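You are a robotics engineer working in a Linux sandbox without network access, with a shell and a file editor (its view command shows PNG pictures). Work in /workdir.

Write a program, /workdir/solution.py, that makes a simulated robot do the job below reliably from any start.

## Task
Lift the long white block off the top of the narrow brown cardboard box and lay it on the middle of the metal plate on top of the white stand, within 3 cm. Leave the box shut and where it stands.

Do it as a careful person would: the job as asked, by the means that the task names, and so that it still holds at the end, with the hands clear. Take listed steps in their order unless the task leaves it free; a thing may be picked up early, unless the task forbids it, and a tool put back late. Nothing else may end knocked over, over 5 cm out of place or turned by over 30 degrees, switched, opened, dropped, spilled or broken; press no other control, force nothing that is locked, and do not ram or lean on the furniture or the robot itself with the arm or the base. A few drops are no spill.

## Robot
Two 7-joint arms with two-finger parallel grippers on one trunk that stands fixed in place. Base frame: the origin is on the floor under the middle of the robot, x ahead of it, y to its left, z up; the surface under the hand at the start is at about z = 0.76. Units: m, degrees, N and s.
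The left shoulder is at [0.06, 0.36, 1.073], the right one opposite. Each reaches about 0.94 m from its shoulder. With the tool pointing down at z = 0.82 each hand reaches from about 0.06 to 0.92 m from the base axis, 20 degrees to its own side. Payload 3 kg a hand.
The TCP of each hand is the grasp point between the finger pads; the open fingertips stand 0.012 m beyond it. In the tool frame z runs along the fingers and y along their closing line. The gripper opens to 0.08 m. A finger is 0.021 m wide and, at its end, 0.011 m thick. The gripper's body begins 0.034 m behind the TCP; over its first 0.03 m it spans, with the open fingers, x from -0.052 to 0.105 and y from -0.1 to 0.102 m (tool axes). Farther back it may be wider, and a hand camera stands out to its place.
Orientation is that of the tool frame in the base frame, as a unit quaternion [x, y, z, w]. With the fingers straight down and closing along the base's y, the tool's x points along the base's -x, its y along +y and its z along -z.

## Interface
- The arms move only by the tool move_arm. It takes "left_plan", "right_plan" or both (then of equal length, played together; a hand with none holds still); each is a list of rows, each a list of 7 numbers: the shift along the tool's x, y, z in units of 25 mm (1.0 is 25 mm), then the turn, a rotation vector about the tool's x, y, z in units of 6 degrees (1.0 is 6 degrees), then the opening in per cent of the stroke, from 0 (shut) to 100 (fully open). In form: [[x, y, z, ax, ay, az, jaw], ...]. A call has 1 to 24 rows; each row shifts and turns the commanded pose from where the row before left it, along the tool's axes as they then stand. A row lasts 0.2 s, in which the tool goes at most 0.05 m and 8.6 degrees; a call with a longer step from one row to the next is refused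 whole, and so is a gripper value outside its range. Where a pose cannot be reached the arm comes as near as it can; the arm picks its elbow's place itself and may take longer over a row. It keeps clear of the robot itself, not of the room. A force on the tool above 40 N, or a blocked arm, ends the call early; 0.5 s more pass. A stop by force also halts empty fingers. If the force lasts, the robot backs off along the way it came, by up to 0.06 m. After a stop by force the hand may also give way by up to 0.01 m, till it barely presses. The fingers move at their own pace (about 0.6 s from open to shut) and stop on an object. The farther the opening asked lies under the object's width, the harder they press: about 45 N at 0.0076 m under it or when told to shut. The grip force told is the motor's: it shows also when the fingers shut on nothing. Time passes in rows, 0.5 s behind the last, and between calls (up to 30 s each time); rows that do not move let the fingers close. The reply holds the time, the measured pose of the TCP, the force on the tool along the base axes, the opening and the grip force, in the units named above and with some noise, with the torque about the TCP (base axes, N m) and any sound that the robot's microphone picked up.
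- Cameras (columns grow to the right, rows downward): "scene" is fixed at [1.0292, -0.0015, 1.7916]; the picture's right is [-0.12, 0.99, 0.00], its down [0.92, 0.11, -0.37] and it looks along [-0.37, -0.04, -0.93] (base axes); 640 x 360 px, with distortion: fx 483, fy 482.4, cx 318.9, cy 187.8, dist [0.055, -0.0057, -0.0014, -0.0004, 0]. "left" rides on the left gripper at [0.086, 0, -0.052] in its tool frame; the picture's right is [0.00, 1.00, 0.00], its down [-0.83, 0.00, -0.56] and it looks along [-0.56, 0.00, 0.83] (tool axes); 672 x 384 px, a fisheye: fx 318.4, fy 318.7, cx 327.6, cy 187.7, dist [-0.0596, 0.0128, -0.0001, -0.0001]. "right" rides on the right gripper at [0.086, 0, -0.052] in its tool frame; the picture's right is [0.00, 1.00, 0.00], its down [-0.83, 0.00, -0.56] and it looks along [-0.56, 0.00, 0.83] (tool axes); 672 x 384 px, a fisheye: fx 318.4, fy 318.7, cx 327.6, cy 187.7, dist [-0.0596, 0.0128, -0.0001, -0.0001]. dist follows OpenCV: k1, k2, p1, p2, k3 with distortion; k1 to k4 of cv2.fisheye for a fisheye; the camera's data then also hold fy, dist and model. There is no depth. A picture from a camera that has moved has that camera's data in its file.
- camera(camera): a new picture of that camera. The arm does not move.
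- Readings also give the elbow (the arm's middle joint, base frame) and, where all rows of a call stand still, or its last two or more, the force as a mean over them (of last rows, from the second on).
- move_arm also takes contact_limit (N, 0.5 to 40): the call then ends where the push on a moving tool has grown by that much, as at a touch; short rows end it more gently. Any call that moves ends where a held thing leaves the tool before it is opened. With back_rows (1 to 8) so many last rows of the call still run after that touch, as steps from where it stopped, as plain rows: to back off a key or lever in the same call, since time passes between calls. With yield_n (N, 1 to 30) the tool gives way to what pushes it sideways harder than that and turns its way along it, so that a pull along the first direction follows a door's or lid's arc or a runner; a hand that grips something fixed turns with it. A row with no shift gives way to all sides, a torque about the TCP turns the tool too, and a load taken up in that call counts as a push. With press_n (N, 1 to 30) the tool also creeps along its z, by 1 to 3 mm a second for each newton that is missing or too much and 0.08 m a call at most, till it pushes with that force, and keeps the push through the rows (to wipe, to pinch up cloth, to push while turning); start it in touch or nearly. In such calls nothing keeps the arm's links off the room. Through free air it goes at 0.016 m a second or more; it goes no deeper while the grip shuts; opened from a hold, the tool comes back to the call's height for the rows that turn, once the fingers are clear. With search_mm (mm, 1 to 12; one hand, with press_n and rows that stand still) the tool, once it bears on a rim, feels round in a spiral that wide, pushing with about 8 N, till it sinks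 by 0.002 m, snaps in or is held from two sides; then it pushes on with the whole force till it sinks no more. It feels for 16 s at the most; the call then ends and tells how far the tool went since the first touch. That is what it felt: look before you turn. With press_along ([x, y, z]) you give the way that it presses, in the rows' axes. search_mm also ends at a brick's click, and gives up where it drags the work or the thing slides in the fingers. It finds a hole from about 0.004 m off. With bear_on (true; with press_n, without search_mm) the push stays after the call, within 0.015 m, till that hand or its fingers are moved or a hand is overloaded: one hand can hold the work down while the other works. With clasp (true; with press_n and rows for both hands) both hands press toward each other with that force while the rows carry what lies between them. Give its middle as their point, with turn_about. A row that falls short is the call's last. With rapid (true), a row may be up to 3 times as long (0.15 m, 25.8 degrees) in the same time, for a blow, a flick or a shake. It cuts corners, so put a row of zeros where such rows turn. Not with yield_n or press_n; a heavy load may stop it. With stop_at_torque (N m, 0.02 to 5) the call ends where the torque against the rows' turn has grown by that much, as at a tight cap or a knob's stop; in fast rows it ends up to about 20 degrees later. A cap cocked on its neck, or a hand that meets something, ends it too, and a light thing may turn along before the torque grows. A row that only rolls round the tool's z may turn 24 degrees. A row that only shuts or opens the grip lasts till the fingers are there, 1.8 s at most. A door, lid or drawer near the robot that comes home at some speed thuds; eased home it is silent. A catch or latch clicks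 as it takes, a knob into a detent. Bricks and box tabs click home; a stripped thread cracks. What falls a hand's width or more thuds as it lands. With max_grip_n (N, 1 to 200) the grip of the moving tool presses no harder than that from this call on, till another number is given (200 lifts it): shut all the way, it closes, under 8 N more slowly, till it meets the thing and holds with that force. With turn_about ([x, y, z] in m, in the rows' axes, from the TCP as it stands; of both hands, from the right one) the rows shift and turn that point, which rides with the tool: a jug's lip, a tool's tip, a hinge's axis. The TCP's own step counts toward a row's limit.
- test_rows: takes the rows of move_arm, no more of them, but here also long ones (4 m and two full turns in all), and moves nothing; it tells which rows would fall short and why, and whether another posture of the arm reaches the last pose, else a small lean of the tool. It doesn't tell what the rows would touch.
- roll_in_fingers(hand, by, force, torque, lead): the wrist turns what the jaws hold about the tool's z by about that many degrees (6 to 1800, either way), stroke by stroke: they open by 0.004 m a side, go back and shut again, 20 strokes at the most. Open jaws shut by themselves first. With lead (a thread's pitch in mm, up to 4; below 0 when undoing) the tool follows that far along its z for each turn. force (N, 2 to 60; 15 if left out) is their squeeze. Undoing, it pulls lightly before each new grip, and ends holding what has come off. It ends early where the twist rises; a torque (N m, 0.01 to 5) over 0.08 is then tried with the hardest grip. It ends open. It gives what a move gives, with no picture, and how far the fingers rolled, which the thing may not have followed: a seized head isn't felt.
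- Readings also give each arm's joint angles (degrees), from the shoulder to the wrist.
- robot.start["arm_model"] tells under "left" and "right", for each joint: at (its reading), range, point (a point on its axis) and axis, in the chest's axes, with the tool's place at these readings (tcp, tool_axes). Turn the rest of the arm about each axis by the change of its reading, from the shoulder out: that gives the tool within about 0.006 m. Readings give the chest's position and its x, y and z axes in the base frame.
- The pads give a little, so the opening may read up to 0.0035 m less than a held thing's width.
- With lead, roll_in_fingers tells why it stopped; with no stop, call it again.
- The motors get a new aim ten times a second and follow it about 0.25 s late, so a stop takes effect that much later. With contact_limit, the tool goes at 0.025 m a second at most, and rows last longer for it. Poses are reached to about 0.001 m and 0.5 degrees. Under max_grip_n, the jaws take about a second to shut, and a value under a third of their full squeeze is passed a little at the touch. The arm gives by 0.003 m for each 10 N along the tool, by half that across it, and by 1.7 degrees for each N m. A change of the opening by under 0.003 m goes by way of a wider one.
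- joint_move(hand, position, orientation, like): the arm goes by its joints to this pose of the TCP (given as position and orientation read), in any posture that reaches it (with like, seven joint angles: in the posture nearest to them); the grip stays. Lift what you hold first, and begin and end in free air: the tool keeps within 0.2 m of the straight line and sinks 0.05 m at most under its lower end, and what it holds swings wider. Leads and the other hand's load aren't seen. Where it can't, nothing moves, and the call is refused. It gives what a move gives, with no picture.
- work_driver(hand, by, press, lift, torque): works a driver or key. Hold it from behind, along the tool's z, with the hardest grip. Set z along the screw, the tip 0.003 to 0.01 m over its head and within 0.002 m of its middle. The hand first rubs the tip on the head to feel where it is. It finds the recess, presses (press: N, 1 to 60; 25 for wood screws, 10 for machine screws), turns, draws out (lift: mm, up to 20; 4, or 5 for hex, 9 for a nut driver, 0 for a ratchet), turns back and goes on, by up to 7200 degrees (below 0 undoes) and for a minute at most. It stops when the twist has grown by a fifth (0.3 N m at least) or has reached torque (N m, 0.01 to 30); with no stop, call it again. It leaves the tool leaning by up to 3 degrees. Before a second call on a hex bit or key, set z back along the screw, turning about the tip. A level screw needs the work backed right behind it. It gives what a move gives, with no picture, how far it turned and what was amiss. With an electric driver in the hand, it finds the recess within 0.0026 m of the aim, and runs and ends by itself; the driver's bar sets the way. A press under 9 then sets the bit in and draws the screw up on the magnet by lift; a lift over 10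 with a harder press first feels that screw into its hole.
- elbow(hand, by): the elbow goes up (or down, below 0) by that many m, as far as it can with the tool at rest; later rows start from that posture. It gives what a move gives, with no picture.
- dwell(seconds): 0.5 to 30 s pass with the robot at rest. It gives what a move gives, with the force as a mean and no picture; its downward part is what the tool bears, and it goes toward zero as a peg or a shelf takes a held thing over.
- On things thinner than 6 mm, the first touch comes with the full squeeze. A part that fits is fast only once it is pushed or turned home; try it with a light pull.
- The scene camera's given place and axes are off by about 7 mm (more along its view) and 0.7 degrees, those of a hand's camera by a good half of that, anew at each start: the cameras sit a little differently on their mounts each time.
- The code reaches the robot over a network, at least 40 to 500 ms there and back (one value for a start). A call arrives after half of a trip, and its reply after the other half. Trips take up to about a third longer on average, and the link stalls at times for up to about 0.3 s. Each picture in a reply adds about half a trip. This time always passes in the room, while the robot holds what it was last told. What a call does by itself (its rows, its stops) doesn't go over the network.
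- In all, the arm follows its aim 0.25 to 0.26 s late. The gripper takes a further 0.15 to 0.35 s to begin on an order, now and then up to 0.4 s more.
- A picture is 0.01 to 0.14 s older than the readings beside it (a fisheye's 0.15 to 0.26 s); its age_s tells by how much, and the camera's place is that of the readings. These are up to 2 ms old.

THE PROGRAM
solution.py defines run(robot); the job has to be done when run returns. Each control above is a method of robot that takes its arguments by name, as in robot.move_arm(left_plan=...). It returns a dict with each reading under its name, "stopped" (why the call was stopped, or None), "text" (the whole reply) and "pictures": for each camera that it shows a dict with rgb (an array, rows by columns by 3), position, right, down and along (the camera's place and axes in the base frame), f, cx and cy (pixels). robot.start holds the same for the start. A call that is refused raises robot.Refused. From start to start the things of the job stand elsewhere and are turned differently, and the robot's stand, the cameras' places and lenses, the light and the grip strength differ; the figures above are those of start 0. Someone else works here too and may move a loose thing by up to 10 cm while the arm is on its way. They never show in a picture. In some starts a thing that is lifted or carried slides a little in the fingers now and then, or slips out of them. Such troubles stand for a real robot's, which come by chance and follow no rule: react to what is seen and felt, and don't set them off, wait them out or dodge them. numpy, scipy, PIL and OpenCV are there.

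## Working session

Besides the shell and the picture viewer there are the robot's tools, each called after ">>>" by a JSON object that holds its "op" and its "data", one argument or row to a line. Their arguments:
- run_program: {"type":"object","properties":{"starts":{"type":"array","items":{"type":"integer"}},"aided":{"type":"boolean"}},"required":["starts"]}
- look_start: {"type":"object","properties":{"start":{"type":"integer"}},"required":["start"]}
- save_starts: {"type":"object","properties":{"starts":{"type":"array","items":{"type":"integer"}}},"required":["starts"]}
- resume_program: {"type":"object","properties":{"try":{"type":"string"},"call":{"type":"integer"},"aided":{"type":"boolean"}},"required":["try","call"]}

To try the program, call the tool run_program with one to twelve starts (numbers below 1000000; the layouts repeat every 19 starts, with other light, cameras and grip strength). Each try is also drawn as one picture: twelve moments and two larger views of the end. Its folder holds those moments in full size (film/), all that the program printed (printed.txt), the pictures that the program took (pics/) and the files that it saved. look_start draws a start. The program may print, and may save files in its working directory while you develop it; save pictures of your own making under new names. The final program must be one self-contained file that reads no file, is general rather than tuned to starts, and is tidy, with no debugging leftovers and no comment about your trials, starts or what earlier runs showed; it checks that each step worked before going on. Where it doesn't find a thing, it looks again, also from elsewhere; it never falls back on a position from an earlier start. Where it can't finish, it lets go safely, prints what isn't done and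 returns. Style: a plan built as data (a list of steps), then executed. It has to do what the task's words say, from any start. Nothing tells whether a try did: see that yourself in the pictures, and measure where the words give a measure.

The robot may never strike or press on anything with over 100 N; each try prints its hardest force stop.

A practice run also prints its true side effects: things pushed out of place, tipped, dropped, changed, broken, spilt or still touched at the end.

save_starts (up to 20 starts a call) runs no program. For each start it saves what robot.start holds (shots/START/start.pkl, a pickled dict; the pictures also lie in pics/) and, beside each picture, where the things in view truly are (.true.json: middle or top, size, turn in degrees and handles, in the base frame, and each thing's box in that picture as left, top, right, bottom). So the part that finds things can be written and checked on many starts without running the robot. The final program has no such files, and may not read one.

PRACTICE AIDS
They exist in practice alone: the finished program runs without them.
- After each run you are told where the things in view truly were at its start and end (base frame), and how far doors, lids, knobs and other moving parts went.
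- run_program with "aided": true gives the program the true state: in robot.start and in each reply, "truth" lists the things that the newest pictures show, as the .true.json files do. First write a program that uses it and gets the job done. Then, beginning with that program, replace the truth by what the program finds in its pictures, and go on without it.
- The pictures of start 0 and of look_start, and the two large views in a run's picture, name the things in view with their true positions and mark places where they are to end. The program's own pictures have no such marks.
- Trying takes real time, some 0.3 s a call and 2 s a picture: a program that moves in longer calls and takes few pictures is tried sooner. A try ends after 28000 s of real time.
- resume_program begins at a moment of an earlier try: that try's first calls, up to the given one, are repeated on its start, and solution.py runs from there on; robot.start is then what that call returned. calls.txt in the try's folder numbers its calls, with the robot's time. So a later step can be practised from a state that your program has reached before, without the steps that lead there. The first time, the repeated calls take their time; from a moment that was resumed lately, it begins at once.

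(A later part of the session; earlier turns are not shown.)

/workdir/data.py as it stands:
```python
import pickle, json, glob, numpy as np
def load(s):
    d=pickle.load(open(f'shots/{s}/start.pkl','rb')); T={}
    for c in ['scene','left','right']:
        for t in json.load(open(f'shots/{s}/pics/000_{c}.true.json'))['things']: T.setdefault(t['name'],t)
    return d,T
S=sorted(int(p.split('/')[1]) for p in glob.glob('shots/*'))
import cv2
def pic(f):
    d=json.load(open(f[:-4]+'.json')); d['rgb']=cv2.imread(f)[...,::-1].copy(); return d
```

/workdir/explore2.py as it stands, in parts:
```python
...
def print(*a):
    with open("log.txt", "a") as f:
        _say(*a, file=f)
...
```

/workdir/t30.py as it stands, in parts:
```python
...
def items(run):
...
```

```bash
cd /workdir && cat mk.py; cat devtail.py; cat inject.py; cut -c1-220 runs/041_start30/log.txt | head -120
```

```text
# builds solution.py = main + logging (+ injected test faults):  mk.py 3:R 4:L 5:C0.5 ...
import sys
from data import load
cases={}
for a in sys.argv[1:]:
    s,c=a.split(':'); cases[tuple(round(x,3) for x in load(int(s))[0]['left_position'])]=c
src=open('main.py').read()+open('devtail.py').read()
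if cases: src+='\n_CASES=%r\n'%cases+open('inject.py').read()
open('solution.py','w').write(src)


# ---- dev logging
def _log(*a):
    with open("log.txt", "a") as f:
        f.write(" ".join(str(x) for x in a) + "\n")
np.set_printoptions(precision=4, suppress=True, legacy="1.25")
class _Spy:
    def __init__(s, r): s.r = r; s.start = r.start; s.Refused = r.Refused
    def __getattr__(s, n):
        def f(**k):
            r = getattr(s.r, n)(**k)
            tr = [(t["centre"], t["top_z"]) for t in r.get("truth", []) if t["name"] == "white block"]
            side = "left" if "left_plan" in k else "right"
            if n == "move_arm":
                _log("   mv", r["clock"], side[0], r[side + "_position"], r[side + "_gripper_width"], r[side + "_finger_force"], (r["stopped"] or "")[:75], tr)
            elif n == "test_rows":
                if "every row" not in r["text"]: _log("   test", r["text"][:200])
            else: _log("   " + n, k, tr)
            return r
        return f
def _wrap(st):
    def act(job):
        _log(st.name)
        try: st.action(job)
        except Exception as e: _log("  !!", repr(e)); raise
        finally:
            if st.name.startswith(("find the b", "measure the b", "get over", "check", "choose a hand", "make room")): _log("  ->", job.block, job.lid or "")
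            if st.name.endswith("the plate") and "lay" not in st.name: _log("  ->", job.plate)
            if st.name.startswith("lift"): _log("  -> held", job.held, "sag %.4f" % job.sag, "zerr", job.z_error)
    return st._replace(action=act)
PLAN[:] = [_wrap(s) for s in PLAN]
_run = run
def run(robot): _run(_Spy(robot))
def _inject(st):
    state = {"done": False}
    def act(job):
        if state["done"]: return st.action(job)
        state["done"] = True
        here = np.array(job.robot.start["left_position"])
        c = _CASES[min(_CASES, key=lambda k: np.linalg.norm(here - k))]
        if c[0] == "M":
            if st.name.startswith("get over"):
                job.block = job.block._replace(middle=job.block.middle + [*map(float, c[1:].split(",")), 0])
            return st.action(job)
        if st.name.startswith("get over"): return st.action(job)
        T = {t["name"]: t for t in job.robot.start["truth"]}
        arm = job.arm; lid = np.array(T["cardboard box lid"]["centre"]); p = arm.position.copy(); h = arm.heading
        x = float(c[1:] or 0)
        if c[0] in "RL":
            p[1] = lid[1] - 0.035 * (p[0] - lid[0]) + (0.0355 + x / 1000) * (1 if c[0] == "L" else -1)
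        elif c[0] in "NF":
            p[0] = lid[0] + (0.098 + x / 1000) * (1 if c[0] == "F" else -1) - job.held[0]
        else:
            p[:2] += x * (job.plate.middle - p)[:2]; h += x * (arm.outward(job.plate.middle) - h)
        _log("INJECT", c, p)
        arm.go(p, heading=h, step=0.025)
        arm.play([[0, 0, 0, 0, 0, 0, 60]]); arm.play([[0, 0, 0, 0, 0, 0, 0]])
        raise Setback("test release " + c)
    return st._replace(action=act)
PLAN[:] = [_inject(s) if s.name.startswith(("carry", "get over")) else s for s in PLAN]
find the plate
  -> Seen(middle=array([ 0.8942, -0.0035,  0.9347]), heading=0.13953389288765541, size=(0.18, 0.18), score=9.34173674898116)
choose an arm
   mv 1.4 l [0.4193, 0.46, 1.1998] 0.08 0.0  [([0.634, 0.188, 0.883], 0.891)]
   mv 6.8 r [0.5598, -0.2359, 1.1518] 0.0796 0.0  [([0.634, 0.188, 0.883], 0.891)]
   mv 7.8 r [0.5598, -0.2399, 1.151] 0.0796 0.1  [([0.634, 0.188, 0.883], 0.891)]
measure the plate
   mv 10.2 r [0.8347, -0.029, 1.0768] 0.0796 0.0  [([0.634, 0.188, 0.883], 0.891)]
   camera {'camera': 'right'} [([0.634, 0.188, 0.883], 0.891)]
  -> Seen(middle=array([0.9043, 0.0132, 0.9274]), heading=0.17128447364453242, size=(0.18, 0.18), score=9.607818955573432)
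find the block
  -> Seen(middle=array([0.6289, 0.1724, 0.9132]), heading=177.6612319946289, size=(0.117, 0.023438345606011397), score=13) 
measure the block
   mv 12.8 r [0.5916, 0.1407, 1.0164] 0.0796 0.1  [([0.634, 0.188, 0.883], 0.891)]
   camera {'camera': 'right'} [([0.634, 0.188, 0.883], 0.891)]
  -> Seen(middle=array([0.6388, 0.1894, 0.8881]), heading=177.79153442382812, size=(0.117, 0.024214124963965494), score=15) 
choose a hand for it
  -> Seen(middle=array([0.6388, 0.1894, 0.8881]), heading=177.79153442382812, size=(0.117, 0.024214124963965494), score=15) 
make room to grip it
  -> Seen(middle=array([0.6388, 0.1894, 0.8881]), heading=177.79153442382812, size=(0.117, 0.024214124963965494), score=15) 
get over the block
   mv 15.0 r [0.6111, 0.1894, 1.0074] 0.0538 0.0  [([0.634, 0.188, 0.883], 0.891)]
   mv 18.1 r [0.6115, 0.1893, 0.9429] 0.0538 0.2  [([0.634, 0.188, 0.883], 0.891)]
   camera {'camera': 'right'} [([0.634, 0.188, 0.883], 0.891)]
  -> Seen(middle=array([0.6397, 0.1851, 0.8867]), heading=177.8342056274414, size=(0.117, 0.02417250201385946), score=12) 
reach the block
   mv 19.1 r [0.6148, 0.1866, 0.9429] 0.0538 0.0  [([0.634, 0.188, 0.883], 0.891)]
   mv 24.4 r [0.6141, 0.1873, 0.8943] 0.0538 0.0  [([0.634, 0.188, 0.883], 0.891)]
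   mv 25.9 r [0.6141, 0.1873, 0.8908] 0.0538 0.2 stopped in row 5 (right hand): the force on the tool changed by as much as  [([0.634, 0.188, 0.883], 0.891)]
   mv 26.7 r [0.6145, 0.1853, 0.892] 0.0538 0.2  [([0.634, 0.188, 0.883], 0.891)]
grip the block
   mv 28.7 r [0.6144, 0.1854, 0.8924] 0.0195 13.8  [([0.634, 0.185, 0.884], 0.894)]
lift the block
   mv 30.2 r [0.6158, 0.1847, 0.9787] 0.0187 14.8  [([0.635, 0.185, 0.97], 0.98)]
   camera {'camera': 'right'} [([0.635, 0.185, 0.97], 0.98)]
  -> held [ 0.0243 -0.0007] sag 0.0048 zerr -0.003977067420684044
INJECT L8 [0.6158 0.2501 0.9787]
   mv 31.5 r [0.6159, 0.2508, 0.9794] 0.0189 14.7  [([0.636, 0.251, 0.971], 0.981)]
   mv 32.5 r [0.6153, 0.251, 0.9789] 0.048 0.1  [([0.644, 0.281, 0.768], 0.776)]
   mv 34.4 r [0.6153, 0.251, 0.9789] 0.0 0.0  [([0.644, 0.281, 0.768], 0.776)]
find the block
   dwell {'seconds': 0.5} [([0.644, 0.281, 0.768], 0.776)]
   mv 36.9 r [0.6153, 0.251, 0.9789] 0.0545 0.1  [([0.644, 0.281, 0.768], 0.776)]
   camera {'camera': 'scene'} [([0.644, 0.281, 0.768], 0.776)]
   mv 37.9 r [0.6156, 0.2512, 1.0107] 0.0545 0.0  [([0.644, 0.281, 0.768], 0.776)]
   mv 40.0 r [0.581, 0.2142, 1.0927] 0.0545 0.0  [([0.644, 0.281, 0.768], 0.776)]
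   camera {'camera': 'right'} [([0.644, 0.281, 0.768], 0.776)]
   camera {'camera': 'scene'} [([0.644, 0.281, 0.768], 0.776)]
   mv 60.4 r [0.8729, -0.1366, 1.0602] 0.0545 0.2  [([0.644, 0.281, 0.768], 0.776)]
   camera {'camera': 'right'} [([0.644, 0.281, 0.768], 0.776)]
   camera {'camera': 'scene'} [([0.644, 0.281, 0.768], 0.776)]
   mv 83.0 r [0.7732, 0.0899, 1.0622] 0.0545 0.1  [([0.644, 0.281, 0.768], 0.776)]
   camera {'camera': 'right'} [([0.644, 0.281, 0.768], 0.776)]
   camera {'camera': 'scene'} [([0.644, 0.281, 0.768], 0.776)]
   mv 105.3 r [0.6021, 0.155, 1.0913] 0.0545 0.1  [([0.644, 0.281, 0.768], 0.776)]
   camera {'camera': 'right'} [([0.644, 0.281, 0.768], 0.776)]
  -> Seen(middle=array([0.6494, 0.2828, 0.772 ]), heading=-6.0, size=(0.117, 0.024), score=0.4391809105873108) 
measure the block
   mv 121.4 r [0.6158, 0.2459, 1.0216] 0.0545 0.1  [([0.644, 0.281, 0.768], 0.776)]
   camera {'camera': 'right'} [([0.644, 0.281, 0.768], 0.776)]
   mv 140.2 r [0.6025, 0.1548, 1.1199] 0.0545 0.1  [([0.644, 0.281, 0.768], 0.776)]
   camera {'camera': 'right'} [([0.644, 0.281, 0.768], 0.776)]
  -> Seen(middle=array([0.6453, 0.2855, 0.772 ]), heading=-6.0, size=(0.117, 0.024), score=0.409633994102478) Seen(middle=array([0.6596, 0.2043, 0.8721]), heading=-3.0, size=(0.196, 0.071), score=0.6119527816772461)
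choose a hand for it
   mv 144.1 r [0.5592, -0.2398, 1.1493] 0.0545 0.1  [([0.644, 0.281, 0.768], 0.776)]
   mv 146.0 r [0.4201, -0.4607, 1.1993] 0.0545 0.1  [([0.644, 0.281, 0.768], 0.776)]
   mv 151.4 l [0.5494, 0.2575, 1.1525] 0.08 0.1  [([0.644, 0.281, 0.768], 0.776)]
   mv 152.3 l [0.5606, 0.2407, 1.1492] 0.08 0.1  [([0.644, 0.281, 0.768], 0.776)]
   mv 154.2 l [0.5951, 0.2906, 1.0211] 0.08 0.1  [([0.644, 0.281, 0.768], 0.776)]
   camera {'camera': 'left'} [([0.644, 0.281, 0.768], 0.776)]
   mv 173.1 l [0.5964, 0.2922, 1.1013] 0.08 0.0  [([0.644, 0.281, 0.768], 0.776)]
   camera {'camera': 'left'} [([0.644, 0.281, 0.768], 0.776)]
   mv 191.8 l [0.59, 0.2033, 1.1203] 0.08 0.0  [([0.644, 0.281, 0.768], 0.776)]
   camera {'camera': 'left'} [([0.644, 0.281, 0.768], 0.776)]
  -> Seen(middle=array([0.6398, 0.2846, 0.789 ]), heading=-6.0, size=(0.117, 0.024), score=0.43017446994781494) Seen(middle=array([0.6559, 0.2085, 0.8721]), heading=-3.0, size=(0.196, 0.071), score=0.609526515007019)
make room to grip it
   mv 194.5 l [0.5605, 0.2403, 1.1496] 0.08 0.1  [([0.644, 0.281, 0.768], 0.776)]
   mv 199.8 l [0.5607, 0.2404, 1.1491] 0.08 0.1  [([0.644, 0.281, 0.768], 0.776)]
   mv 203.8 l [0.5606, 0.2399, 1.1492] 0.08 0.0  [([0.644, 0.281, 0.768], 0.776)]
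   mv 206.8 l [0.561, 0.2401, 1.1491] 0.0 0.1  [([0.644, 0.281, 0.768], 0.776)]
   mv 209.1 l [0.6189, 0.2897, 1.0123] 0.0 0.1  [([0.644, 0.281, 0.768], 0.776)]
   mv 216.7 l [0.6207, 0.2906, 0.8356] 0.0 0.1  [([0.644, 0.281, 0.768], 0.776)]
   mv 222.5 l [0.621, 0.289, 0.79] 0.0 0.0 stopped in row 24 (left hand): the force on the tool changed by as much as  [([0.644, 0.281, 0.768], 0.776)]
   mv 228.0 l [0.5039, 0.3268, 0.79] 0.0 0.1  [([0.527, 0.318, 0.768], 0.777)]
   mv 229.7 l [0.5036, 0.3265, 1.0115] 0.0 0.0  [([0.527, 0.318, 0.768], 0.776)]
   mv 230.9 l [0.5037, 0.3262, 1.0118] 0.0543 0.1  [([0.527, 0.318, 0.768], 0.776)]
   mv 233.1 l [0.5592, 0.2423, 1.1499] 0.0543 0.3  [([0.527, 0.318, 0.768], 0.776)]
   mv 238.5 l [0.5594, 0.2392, 1.1495] 0.0543 0.1  [([0.527, 0.318, 0.768], 0.776)]
   mv 242.0 l [0.5596, 0.2383, 1.1493] 0.0543 0.0  [([0.527, 0.318, 0.768], 0.776)]
   camera {'camera': 'scene'} [([0.527, 0.318, 0.768], 0.776)]
   mv 244.1 l [0.454, 0.3298, 1.0924] 0.0543 0.0  [([0.527, 0.318, 0.768], 0.776)]
   camera {'camera': 'left'} [([0.527, 0.318, 0.768], 0.776)]
   mv 260.2 l [0.4683, 0.3268, 1.021] 0.0543 0.0  [([0.527, 0.318, 0.768], 0.776)]
   camera {'camera': 'left'} [([0.527, 0.318, 0.768], 0.776)]
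   mv 279.2 l [0.5922, 0.2014, 1.119] 0.0543 0.0  [([0.527, 0.318, 0.768], 0.776)]
   camera {'camera': 'left'} [([0.527, 0.318, 0.768], 0.776)]
  -> Seen(middle=array([0.52  , 0.3218, 0.772 ]), heading=-9.0, size=(0.117, 0.024), score=0.5342957377433777) Seen(middle=array([0.656 , 0.2105, 0.8721]), heading=-3.0, size=(0.196, 0.071), score=0.6053501963615417)
get over the block
   mv 282.0 l [0.4924, 0.3269, 1.0116] 0.0543 0.1  [([0.527, 0.318, 0.768], 0.776)]
   mv 291.2 l [0.4928, 0.3263, 0.8262] 0.0543 0.1  [([0.527, 0.318, 0.768], 0.776)]
   camera {'camera': 'left'} [([0.527, 0.318, 0.768], 0.776)]
  -> Seen(middle=array([0.526 , 0.3191, 0.789 ]), heading=-9.0, size=(0.117, 0.024), score=0.5629687309265137) Seen(middle=array([0.656 , 0.2105, 0.8721]), heading=-3.0, size=(0.196, 0.071), score=0.6053501963615417)
reach the block
   mv 307.2 l [0.5255, 0.3201, 0.8268] 0.0543 0.0  [([0.527, 0.318, 0.768], 0.776)]
   mv 312.6 l [0.5247, 0.3196, 0.7801] 0.0543 0.5  [([0.527, 0.318, 0.768], 0.776)]
   mv 313.6 l [0.5246, 0.3196, 0.7801] 0.0543 0.1 stopped in row 2 (left hand): the force on the tool changed by as much as w [([0.527, 0.318, 0.768], 0.776)]
   mv 314.4 l [0.5268, 0.3194, 0.781] 0.0543 0.0  [([0.527, 0.317, 0.768], 0.776)]
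grip the block
   mv 316.3 l [0.5267, 0.3192, 0.7812] 0.0168 14.0  [([0.527, 0.319, 0.769], 0.78)]
lift the block
   mv 318.9 l [0.5254, 0.3203, 0.9783] 0.0158 14.0  [([0.526, 0.32, 0.967], 0.977)]
   camera {'camera': 'left'} [([0.526, 0.321, 0.967], 0.977)]
  -> held [-0.0007 -0.0004] sag 0.0000 zerr -0.003977067420684044
carry the block
   mv 321.1 l [0.6565, 0.2104, 0.9783] 0.0158 14.2  [([0.657, 0.211, 0.966], 0.977)]
lay the block on the plate
   mv 326.5 l [0.6578, 0.2111, 0.9292] 0.0158 14.0  [([0.658, 0.211, 0.918], 0.928)]
   mv 330.9 l [0.6572, 0.2104, 0.8952] 0.0158 14.2 stopped in row 19 (left hand): the force on the tool changed by as much as  [([0.657, 0.211, 0.884], 0.894)]
   mv 332.1 l [0.6572, 0.2104, 0.8953] 0.054 0.0  [([0.657, 0.211, 0.883], 0.891)]
   mv 333.3 l [0.6571, 0.2116, 0.9344] 0.054 0.1  [([0.657, 0.211, 0.883], 0.891)]
```

```bash
cd /workdir && cut -c1-220 runs/041_start30/log.txt | sed -n 121,260p
```

```text
  !! Setback('this grip has only brought it back to the box')
choose an arm
   mv 334.3 l [0.6566, 0.2102, 1.012] 0.054 0.1  [([0.657, 0.211, 0.883], 0.891)]
   mv 335.8 l [0.5605, 0.2411, 1.1498] 0.054 0.1  [([0.657, 0.211, 0.883], 0.891)]
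   mv 337.0 l [0.5599, 0.2395, 1.1499] 0.054 0.0  [([0.657, 0.211, 0.883], 0.891)]
measure the plate
   mv 339.8 l [0.8439, 0.0376, 1.0709] 0.054 0.1  [([0.657, 0.211, 0.883], 0.891)]
   camera {'camera': 'left'} [([0.657, 0.211, 0.883], 0.891)]
  -> Seen(middle=array([0.8955, 0.012 , 0.9348]), heading=0.21202968849258547, size=(0.18, 0.18), score=9.55652214076804)
find the block
   camera {'camera': 'scene'} [([0.657, 0.211, 0.883], 0.891)]
   mv 342.3 l [0.6092, 0.2224, 1.0979] 0.054 0.0  [([0.657, 0.211, 0.883], 0.891)]
   camera {'camera': 'left'} [([0.657, 0.211, 0.883], 0.891)]
  -> Seen(middle=array([0.6563, 0.2158, 0.8881]), heading=-15.0, size=(0.117, 0.024), score=0.8348742127418518) Seen(middle=array([0.656 , 0.2105, 0.8721]), heading=-3.0, size=(0.196, 0.071), score=0.6053501963615417)
measure the block
   mv 344.7 l [0.6059, 0.2274, 1.0293] 0.054 0.1  [([0.657, 0.211, 0.883], 0.891)]
   camera {'camera': 'left'} [([0.657, 0.211, 0.883], 0.891)]
  -> Seen(middle=array([0.6577, 0.2133, 0.8881]), heading=-15.0, size=(0.117, 0.024), score=0.8133938908576965) Seen(middle=array([0.656 , 0.2105, 0.8721]), heading=-3.0, size=(0.196, 0.071), score=0.6053501963615417)
choose a hand for it
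  -> Seen(middle=array([0.6577, 0.2133, 0.8881]), heading=-15.0, size=(0.117, 0.024), score=0.8133938908576965) Seen(middle=array([0.656 , 0.2105, 0.8721]), heading=-3.0, size=(0.196, 0.071), score=0.6053501963615417)
make room to grip it
  -> Seen(middle=array([0.6577, 0.2133, 0.8881]), heading=-15.0, size=(0.117, 0.024), score=0.8133938908576965) Seen(middle=array([0.656 , 0.2105, 0.8721]), heading=-3.0, size=(0.196, 0.071), score=0.6053501963615417)
get over the block
   mv 346.9 l [0.631, 0.2203, 1.0184] 0.054 0.1  [([0.657, 0.211, 0.883], 0.891)]
   mv 350.5 l [0.631, 0.2205, 0.9436] 0.054 0.1  [([0.657, 0.211, 0.883], 0.891)]
   camera {'camera': 'left'} [([0.657, 0.211, 0.883], 0.891)]
  -> Seen(middle=array([0.6577, 0.2133, 0.8881]), heading=-15.0, size=(0.117, 0.024), score=0.8133938908576965) Seen(middle=array([0.656 , 0.2105, 0.8721]), heading=-3.0, size=(0.196, 0.071), score=0.6053501963615417)
reach the block
   mv 367.8 l [0.652, 0.2161, 0.9429] 0.054 0.1  [([0.657, 0.211, 0.883], 0.891)]
   mv 373.2 l [0.6512, 0.2157, 0.8951] 0.054 0.0  [([0.657, 0.211, 0.883], 0.891)]
   mv 374.6 l [0.6512, 0.2154, 0.8909] 0.054 0.1 stopped in row 4 (left hand): the force on the tool changed by as much as w [([0.657, 0.211, 0.883], 0.891)]
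   mv 375.3 l [0.6512, 0.2153, 0.8923] 0.054 0.1  [([0.657, 0.211, 0.883], 0.891)]
grip the block
   mv 377.1 l [0.6504, 0.2154, 0.8928] 0.0185 14.6  [([0.658, 0.213, 0.884], 0.894)]
lift the block
   mv 378.6 l [0.6511, 0.2155, 0.9859] 0.0176 14.7  [([0.659, 0.213, 0.977], 0.988)]
   camera {'camera': 'left'} [([0.659, 0.213, 0.977], 0.988)]
  -> held [ 0.0068 -0.0003] sag 0.0000 zerr -0.003977067420684044
carry the block
   mv 381.9 l [0.857, 0.041, 0.9865] 0.0176 14.9  [([0.865, 0.038, 0.978], 0.989)]
  !! Setback('the hand fell short of its aim')
find the block
   dwell {'seconds': 0.5} [([0.865, 0.038, 0.978], 0.989)]
   mv 385.7 l [0.651, 0.2139, 0.9867] 0.0177 15.0  [([0.659, 0.212, 0.978], 0.989)]
   mv 391.1 l [0.6514, 0.215, 0.938] 0.0177 15.1  [([0.66, 0.213, 0.929], 0.94)]
   mv 396.6 l [0.6507, 0.2147, 0.8923] 0.0177 15.0 stopped in row 24 (left hand): the force on the tool changed by as much as  [([0.659, 0.213, 0.884], 0.895)]
   mv 397.8 l [0.6507, 0.2147, 0.8922] 0.0551 0.1  [([0.659, 0.213, 0.883], 0.891)]
   mv 398.9 l [0.6518, 0.2153, 0.9319] 0.0551 0.1  [([0.659, 0.213, 0.883], 0.891)]
   camera {'camera': 'scene'} [([0.659, 0.213, 0.883], 0.891)]
   mv 400.3 l [0.6514, 0.2148, 1.0182] 0.0551 0.0  [([0.659, 0.213, 0.883], 0.891)]
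   mv 401.6 l [0.6012, 0.2283, 1.0988] 0.0551 0.0  [([0.659, 0.213, 0.883], 0.891)]
   camera {'camera': 'left'} [([0.659, 0.213, 0.883], 0.891)]
  -> Seen(middle=array([0.6582, 0.2152, 0.8881]), heading=-15.0, size=(0.117, 0.024), score=0.8290486335754395) Seen(middle=array([0.656 , 0.2105, 0.8721]), heading=-3.0, size=(0.196, 0.071), score=0.6053501963615417)
measure the block
   mv 403.9 l [0.6095, 0.2268, 1.0285] 0.0551 0.0  [([0.659, 0.213, 0.883], 0.891)]
   camera {'camera': 'left'} [([0.659, 0.213, 0.883], 0.891)]
  -> Seen(middle=array([0.6582, 0.2152, 0.8881]), heading=-15.0, size=(0.117, 0.024), score=0.8290813565254211) Seen(middle=array([0.656 , 0.2105, 0.8721]), heading=-3.0, size=(0.196, 0.071), score=0.6053501963615417)
choose a hand for it
  -> Seen(middle=array([0.6582, 0.2152, 0.8881]), heading=-15.0, size=(0.117, 0.024), score=0.8290813565254211) Seen(middle=array([0.656 , 0.2105, 0.8721]), heading=-3.0, size=(0.196, 0.071), score=0.6053501963615417)
make room to grip it
  -> Seen(middle=array([0.6582, 0.2152, 0.8881]), heading=-15.0, size=(0.117, 0.024), score=0.8290813565254211) Seen(middle=array([0.656 , 0.2105, 0.8721]), heading=-3.0, size=(0.196, 0.071), score=0.6053501963615417)
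get over the block
   mv 405.9 l [0.6305, 0.2221, 1.0189] 0.0551 0.1  [([0.659, 0.213, 0.883], 0.891)]
   mv 409.5 l [0.6324, 0.2213, 0.9438] 0.0551 0.0  [([0.659, 0.213, 0.883], 0.891)]
   camera {'camera': 'left'} [([0.659, 0.213, 0.883], 0.891)]
  -> Seen(middle=array([0.6582, 0.2152, 0.8881]), heading=-15.0, size=(0.117, 0.024), score=0.8290813565254211) Seen(middle=array([0.656 , 0.2105, 0.8721]), heading=-3.0, size=(0.196, 0.071), score=0.6053501963615417)
reach the block
   mv 423.2 l [0.6516, 0.2173, 0.9442] 0.0551 0.0  [([0.659, 0.213, 0.883], 0.891)]
   mv 428.5 l [0.6505, 0.2176, 0.8977] 0.0551 0.1  [([0.659, 0.213, 0.883], 0.891)]
   mv 430.3 l [0.6496, 0.2177, 0.8906] 0.0551 0.0 stopped in row 6 (left hand): the force on the tool changed by as much as w [([0.659, 0.213, 0.883], 0.891)]
   mv 431.1 l [0.6513, 0.2171, 0.8919] 0.0551 0.1  [([0.659, 0.213, 0.883], 0.891)]
grip the block
   mv 432.8 l [0.6513, 0.2171, 0.8922] 0.0203 13.9  [([0.66, 0.215, 0.884], 0.893)]
lift the block
   mv 434.4 l [0.6507, 0.2169, 0.9864] 0.0189 15.0  [([0.659, 0.215, 0.978], 0.988)]
   camera {'camera': 'left'} [([0.659, 0.215, 0.978], 0.988)]
  -> held [ 0.0071 -0.    ] sag 0.0000 zerr -0.003977067420684044
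carry the block
   mv 437.6 l [0.8579, 0.0419, 0.986] 0.0189 15.4  [([0.866, 0.039, 0.978], 0.988)]
  !! Setback('the hand fell short of its aim')
find the block
   dwell {'seconds': 0.5} [([0.866, 0.039, 0.977], 0.988)]
   mv 441.5 l [0.6516, 0.2169, 0.9844] 0.0189 15.1  [([0.66, 0.215, 0.976], 0.986)]
   mv 446.9 l [0.6513, 0.2183, 0.9366] 0.0189 14.8  [([0.66, 0.216, 0.928], 0.939)]
   mv 452.3 l [0.6516, 0.2178, 0.8916] 0.0189 15.0 stopped in row 24 (left hand): the force on the tool changed by as much as  [([0.66, 0.216, 0.884], 0.894)]
   mv 453.4 l [0.6516, 0.2178, 0.8916] 0.0539 0.0  [([0.66, 0.216, 0.883], 0.891)]
   mv 454.6 l [0.6516, 0.2182, 0.9314] 0.0539 0.0  [([0.66, 0.216, 0.883], 0.891)]
   camera {'camera': 'scene'} [([0.66, 0.216, 0.883], 0.891)]
   mv 456.0 l [0.6513, 0.2186, 1.0186] 0.0539 0.1  [([0.66, 0.216, 0.883], 0.891)]
   mv 457.2 l [0.6025, 0.2292, 1.0992] 0.0539 0.1  [([0.66, 0.216, 0.883], 0.891)]
   camera {'camera': 'left'} [([0.66, 0.216, 0.883], 0.891)]
  -> Seen(middle=array([0.6592, 0.2191, 0.8881]), heading=-15.0, size=(0.117, 0.024), score=0.8330098986625671) Seen(middle=array([0.656 , 0.2105, 0.8721]), heading=-3.0, size=(0.196, 0.071), score=0.6053501963615417)
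measure the block
   mv 459.5 l [0.6096, 0.2302, 1.0284] 0.0539 0.1  [([0.66, 0.216, 0.883], 0.891)]
   camera {'camera': 'left'} [([0.66, 0.216, 0.883], 0.891)]
  -> Seen(middle=array([0.6612, 0.2186, 0.8881]), heading=-15.0, size=(0.117, 0.024), score=0.7984557151794434) Seen(middle=array([0.656 , 0.2105, 0.8721]), heading=-3.0, size=(0.196, 0.071), score=0.6053501963615417)
choose a hand for it
  -> Seen(middle=array([0.6612, 0.2186, 0.8881]), heading=-15.0, size=(0.117, 0.024), score=0.7984557151794434) Seen(middle=array([0.656 , 0.2105, 0.8721]), heading=-3.0, size=(0.196, 0.071), score=0.6053501963615417)
make room to grip it
  -> Seen(middle=array([0.6612, 0.2186, 0.8881]), heading=-15.0, size=(0.117, 0.024), score=0.7984557151794434) Seen(middle=array([0.656 , 0.2105, 0.8721]), heading=-3.0, size=(0.196, 0.071), score=0.6053501963615417)
get over the block
   mv 461.6 l [0.6341, 0.2259, 1.018] 0.0539 0.0  [([0.66, 0.216, 0.883], 0.891)]
   mv 465.2 l [0.6352, 0.2263, 0.9439] 0.0539 0.1  [([0.66, 0.216, 0.883], 0.891)]
   camera {'camera': 'left'} [([0.66, 0.216, 0.883], 0.891)]
  -> Seen(middle=array([0.6612, 0.2186, 0.8881]), heading=-15.0, size=(0.117, 0.024), score=0.7984557151794434) Seen(middle=array([0.656 , 0.2105, 0.8721]), heading=-3.0, size=(0.196, 0.071), score=0.6053501963615417)
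reach the block
   mv 479.5 l [0.6543, 0.2206, 0.9439] 0.0539 0.1  [([0.66, 0.216, 0.883], 0.891)]
   mv 484.9 l [0.6548, 0.2207, 0.8948] 0.0539 0.1  [([0.66, 0.216, 0.883], 0.891)]
   mv 486.3 l [0.6548, 0.2209, 0.8912] 0.0539 0.1 stopped in row 4 (left hand): the force on the tool changed by as much as w [([0.66, 0.216, 0.883], 0.891)]
   mv 487.0 l [0.6538, 0.2203, 0.8928] 0.0539 0.1  [([0.66, 0.216, 0.883], 0.891)]
grip the block
   mv 489.0 l [0.654, 0.2204, 0.893] 0.0195 13.8  [([0.661, 0.219, 0.884], 0.894)]
lift the block
   mv 490.6 l [0.6537, 0.2203, 0.9863] 0.0187 14.9  [([0.66, 0.218, 0.977], 0.988)]
   camera {'camera': 'left'} [([0.66, 0.218, 0.978], 0.988)]
  -> held [0.0075 0.0002] sag 0.0000 zerr -0.003977067420684044
carry the block
   mv 493.8 l [0.8575, 0.041, 0.9862] 0.0187 14.7  [([0.864, 0.038, 0.977], 0.987)]
  !! Setback('the hand fell short of its aim')
find the block
   dwell {'seconds': 0.5} [([0.865, 0.039, 0.977], 0.987)]
   mv 497.6 l [0.6536, 0.2215, 0.9874] 0.0187 14.4  [([0.661, 0.22, 0.978], 0.989)]
   mv 503.0 l [0.6535, 0.2204, 0.9377] 0.0187 14.6  [([0.661, 0.219, 0.929], 0.939)]
   mv 508.5 l [0.6533, 0.22, 0.8921] 0.0187 14.9 stopped in row 24 (left hand): the force on the tool changed by as much as  [([0.66, 0.218, 0.884], 0.894)]
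   mv 509.7 l [0.6533, 0.2201, 0.892] 0.0547 0.1  [([0.66, 0.218, 0.883], 0.891)]
   mv 510.9 l [0.6541, 0.221, 0.9314] 0.0547 0.1  [([0.66, 0.218, 0.883], 0.891)]
   camera {'camera': 'scene'} [([0.66, 0.218, 0.883], 0.891)]
   mv 512.2 l [0.6536, 0.2215, 1.0196] 0.0547 0.1  [([0.66, 0.218, 0.883], 0.891)]
   mv 513.4 l [0.6035, 0.2292, 1.0986] 0.0547 0.1  [([0.66, 0.218, 0.883], 0.891)]
   camera {'camera': 'left'} [([0.66, 0.218, 0.883], 0.891)]
  -> Seen(middle=array([0.6597, 0.221 , 0.8881]), heading=-15.0, size=(0.117, 0.024), score=0.8174342513084412) Seen(middle=array([0.656 , 0.2105, 0.8721]), heading=-3.0, size=(0.196, 0.071), score=0.6053501963615417)
measure the block
   mv 515.9 l [0.6112, 0.2343, 1.0279] 0.0547 0.2  [([0.66, 0.218, 0.883], 0.891)]
   camera {'camera': 'left'} [([0.66, 0.218, 0.883], 0.891)]
  -> Seen(middle=array([0.6597, 0.221 , 0.8881]), heading=-15.0, size=(0.117, 0.024), score=0.8258921504020691) Seen(middle=array([0.656 , 0.2105, 0.8721]), heading=-3.0, size=(0.196, 0.071), score=0.6053501963615417)
choose a hand for it
  -> Seen(middle=array([0.6597, 0.221 , 0.8881]), heading=-15.0, size=(0.117, 0.024), score=0.8258921504020691) Seen(middle=array([0.656 , 0.2105, 0.8721]), heading=-3.0, size=(0.196, 0.071), score=0.6053501963615417)
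make room to grip it
  -> Seen(middle=array([0.6597, 0.221 , 0.8881]), heading=-15.0, size=(0.117, 0.024), score=0.8258921504020691) Seen(middle=array([0.656 , 0.2105, 0.8721]), heading=-3.0, size=(0.196, 0.071), score=0.6053501963615417)
get over the block
```

```bash
cd /workdir && cut -c1-200 runs/041_start30/log.txt | grep -E -A3 "^carry" | tail -50; tail -30 runs/041_start30/log.txt | cut -c1-200; ls runs/041_start30; cat runs/041_start30/printed.txt
```

```text
--
carry the block
   mv 381.9 l [0.857, 0.041, 0.9865] 0.0176 14.9  [([0.865, 0.038, 0.978], 0.989)]
  !! Setback('the hand fell short of its aim')
find the block
--
carry the block
   mv 437.6 l [0.8579, 0.0419, 0.986] 0.0189 15.4  [([0.866, 0.039, 0.978], 0.988)]
  !! Setback('the hand fell short of its aim')
find the block
--
carry the block
   mv 493.8 l [0.8575, 0.041, 0.9862] 0.0187 14.7  [([0.864, 0.038, 0.977], 0.987)]
  !! Setback('the hand fell short of its aim')
find the block
--
carry the block
   mv 553.7 l [0.858, 0.0422, 0.9872] 0.0192 14.2  [([0.866, 0.039, 0.979], 0.989)]
  !! Setback('the hand fell short of its aim')
find the block
--
carry the block
   mv 617.0 l [0.8573, 0.0411, 0.9869] 0.019 14.6  [([0.866, 0.038, 0.978], 0.989)]
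  !! Setback('the hand fell short of its aim')
find the block
--
carry the block
   mv 675.9 l [0.8583, 0.043, 0.986] 0.0191 14.9  [([0.867, 0.04, 0.978], 0.988)]
  !! Setback('the hand fell short of its aim')
find the block
--
carry the block
   mv 736.8 l [0.8592, 0.043, 0.9864] 0.0189 14.4  [([0.865, 0.041, 0.978], 0.987)]
  !! Setback('the hand fell short of its aim')
find the block
--
carry the block
   mv 794.9 l [0.858, 0.0423, 0.986] 0.0185 14.7  [([0.863, 0.04, 0.978], 0.988)]
  !! Setback('the hand fell short of its aim')
find the block
--
carry the block
   mv 906.8 l [0.7039, 0.1683, 0.9842] 0.0125 15.6  [([0.711, 0.166, 0.98], 0.995)]
  !! Setback('the hand fell short of its aim')
find the block
--
carry the block
   mv 973.2 l [0.8857, 0.011, 0.9896] 0.0104 18.6  [([0.892, 0.008, 0.982], 0.999)]
lay the block on the plate
   mv 978.4 l [0.8849, 0.0114, 0.9482] 0.0104 18.5 stopped in row 23 (left hand): the force on the tool changed by as much as  [([0.892, 0.009, 0.941], 0.957)]
get over the block
   mv 945.9 l [0.4916, 0.3293, 1.0183] 0.054 0.2  [([0.523, 0.325, 0.772], 0.785)]
   mv 953.1 l [0.4955, 0.3328, 0.8502] 0.054 0.0  [([0.523, 0.325, 0.772], 0.785)]
   camera {'camera': 'left'} [([0.523, 0.325, 0.772], 0.785)]
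  -> Seen(middle=array([0.5234, 0.3271, 0.7928]), heading=170.06109619140625, size=(0.117, 0.015868854253096813), score=18) Seen(middle=array([0.6573, 0.2103, 0.8721]), heading=-3.0, size=(0.196, 0.07
reach the block
   mv 954.0 l [0.5159, 0.3276, 0.8505] 0.054 0.1  [([0.523, 0.325, 0.772], 0.785)]
   mv 959.4 l [0.5168, 0.3288, 0.8021] 0.054 0.0  [([0.523, 0.325, 0.772], 0.785)]
   mv 962.7 l [0.5164, 0.3291, 0.7792] 0.054 0.1 stopped in row 14 (left hand): the force on the tool changed by as much as  [([0.523, 0.325, 0.772], 0.785)]
   mv 963.4 l [0.5169, 0.3277, 0.7807] 0.054 0.1  [([0.523, 0.325, 0.772], 0.785)]
grip the block
   mv 965.6 l [0.5168, 0.3276, 0.781] 0.0126 14.0  [([0.524, 0.326, 0.773], 0.788)]
lift the block
   mv 968.4 l [0.5168, 0.327, 0.9859] 0.0103 18.1  [([0.524, 0.326, 0.978], 0.995)]
   camera {'camera': 'left'} [([0.523, 0.326, 0.978], 0.995)]
  -> held [0.0073 0.0034] sag 0.0007 zerr -0.003977067420684044
carry the block
   mv 973.2 l [0.8857, 0.011, 0.9896] 0.0104 18.6  [([0.892, 0.008, 0.982], 0.999)]
lay the block on the plate
   mv 978.4 l [0.8849, 0.0114, 0.9482] 0.0104 18.5 stopped in row 23 (left hand): the force on the tool changed by as much as  [([0.892, 0.009, 0.941], 0.957)]
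   mv 980.1 l [0.8855, 0.0116, 0.9485] 0.0542 0.2  [([0.893, 0.009, 0.94], 0.953)]
   mv 981.2 l [0.8858, 0.0116, 0.9875] 0.0542 0.1  [([0.893, 0.009, 0.94], 0.953)]
check where it lies
   mv 982.5 l [0.886, 0.0119, 1.019] 0.0803 0.0  [([0.893, 0.009, 0.94], 0.953)]
   mv 983.9 l [0.8591, 0.1585, 1.0691] 0.0803 0.1  [([0.893, 0.009, 0.94], 0.953)]
   camera {'camera': 'left'} [([0.893, 0.009, 0.94], 0.953)]
  -> Seen(middle=array([0.8922, 0.0096, 0.9588]), heading=-21.0, size=(0.117, 0.016), score=0.8839432597160339) Seen(middle=array([0.6573, 0.2103, 0.8721]), heading=-3.0, size=(0.196, 0.071), score=0.
withdraw
   mv 989.1 l [0.5605, 0.2389, 1.149] 0.0803 0.0  [([0.893, 0.009, 0.94], 0.953)]
   mv 990.2 l [0.5599, 0.2393, 1.1504] 0.0803 0.0  [([0.893, 0.009, 0.94], 0.953)]
calls.txt
film
film.png
log.txt
pics
printed.txt
solution.py
Could not carry the block: test release L8.
Could not lay the block on the plate: this grip has only brought it back to the box.
Could not carry the block: the hand fell short of its aim.
Could not carry the block: the hand fell short of its aim.
Could not carry the block: the hand fell short of its aim.
Could not carry the block: the hand fell short of its aim.
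Could not carry the block: the hand fell short of its aim.
Could not carry the block: the hand fell short of its aim.
Could not carry the block: the hand fell short of its aim.
Could not carry the block: the hand fell short of its aim.
Could not carry the block: the hand fell short of its aim.
The block lies 0.4 cm from the plate's middle.
Done.
```

```bash
cd /workdir && python3 -c "
from data import load
import numpy as np
for s in range(19):
    st,tr=load(s)[:2]
    T={t['name']:t for t in (tr['scene'] if isinstance(tr,dict) else tr)}
    print(s,{k:(v.get('centre'),) for k,v in T.items() if k in ('white block',) or 'plate' in k or 'stand' in k})
"; cat data.py; sed -n 1,60p kin.py
```

```text
import pickle, json, glob, numpy as np
def load(s):
    d=pickle.load(open(f'shots/{s}/start.pkl','rb')); T={}
    for c in ['scene','left','right']:
        for t in json.load(open(f'shots/{s}/pics/000_{c}.true.json'))['things']: T.setdefault(t['name'],t)
    return d,T
S=sorted(int(p.split('/')[1]) for p in glob.glob('shots/*'))
import cv2
def pic(f):
    d=json.load(open(f[:-4]+'.json')); d['rgb']=cv2.imread(f)[...,::-1].copy(); return d
import pickle, numpy as np
from scipy.spatial.transform import Rotation as R
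from scipy.optimize import least_squares
d=pickle.load(open('shots/18/start.pkl','rb'))
def fk(m,q):
    Rm=np.eye(3); t=np.zeros(3)
    for a,p,ax,qq in zip(m['at'],m['point'],m['axis'],q):
        r=R.from_rotvec(np.radians(qq-a)*np.array(ax)/np.linalg.norm(ax)).as_matrix(); p=np.array(p)
        t=t+Rm@(p-r@p); Rm=Rm@r
    return Rm@m['tcp']+t+d['chest position'], Rm@np.array(m['tool_axes']).T
def ori(yaw,tilt):
    return (R.from_euler('z',yaw,degrees=True)*R.from_euler('y',-tilt,degrees=True)*R.from_euler('x',180,degrees=True)).as_matrix()
def ik(h,p,Rt,q0=None):
    m=d['arm_model'][h]; rg=np.array(m['range'])
    q0=np.array([20,30,0,70,0,110,-170.]) if q0 is None else q0
    def f(q):
        pp,RR=fk(m,q); return np.r_[(pp-p)*1000,np.degrees(R.from_matrix(RR@Rt.T).as_rotvec())*5,(q-q0)*0.002]
    s=least_squares(f,q0,bounds=(rg[:,0],rg[:,1])); return s.x,np.linalg.norm(s.fun[:6])
if __name__=='__main__':
  for P in [(0.95,-0.14),(0.9,0.01),(0.9,-0.09)]:
    for tilt in [20,25,30,35,40]:
      for off in [0.02,0.035]:
        yaw=np.degrees(np.arctan2(P[1]+.36,P[0]-.06)); u=np.array([np.cos(np.radians(yaw)),np.sin(np.radians(yaw)),0])
        q,e=ik('right',np.array([*P,0.947])-off*u,ori(yaw,tilt))
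        print(P,tilt,off,q.round(0),round(e,1))
  for B in [(0.634,0.188),(0.612,0.011),(0.717,0.059),(0.649,0.174)]:
    q,e=ik('right',np.array([B[0]-.03,B[1],0.893]),ori(-2,33)); print(B,q.round(0),round(e,1))Traceback (most recent call last):
  File "<string>", line 6, in <module>
    T={t['name']:t for t in (tr['scene'] if isinstance(tr,dict) else tr)}
                             ~~^^^^^^^^^
KeyError: 'scene'
```

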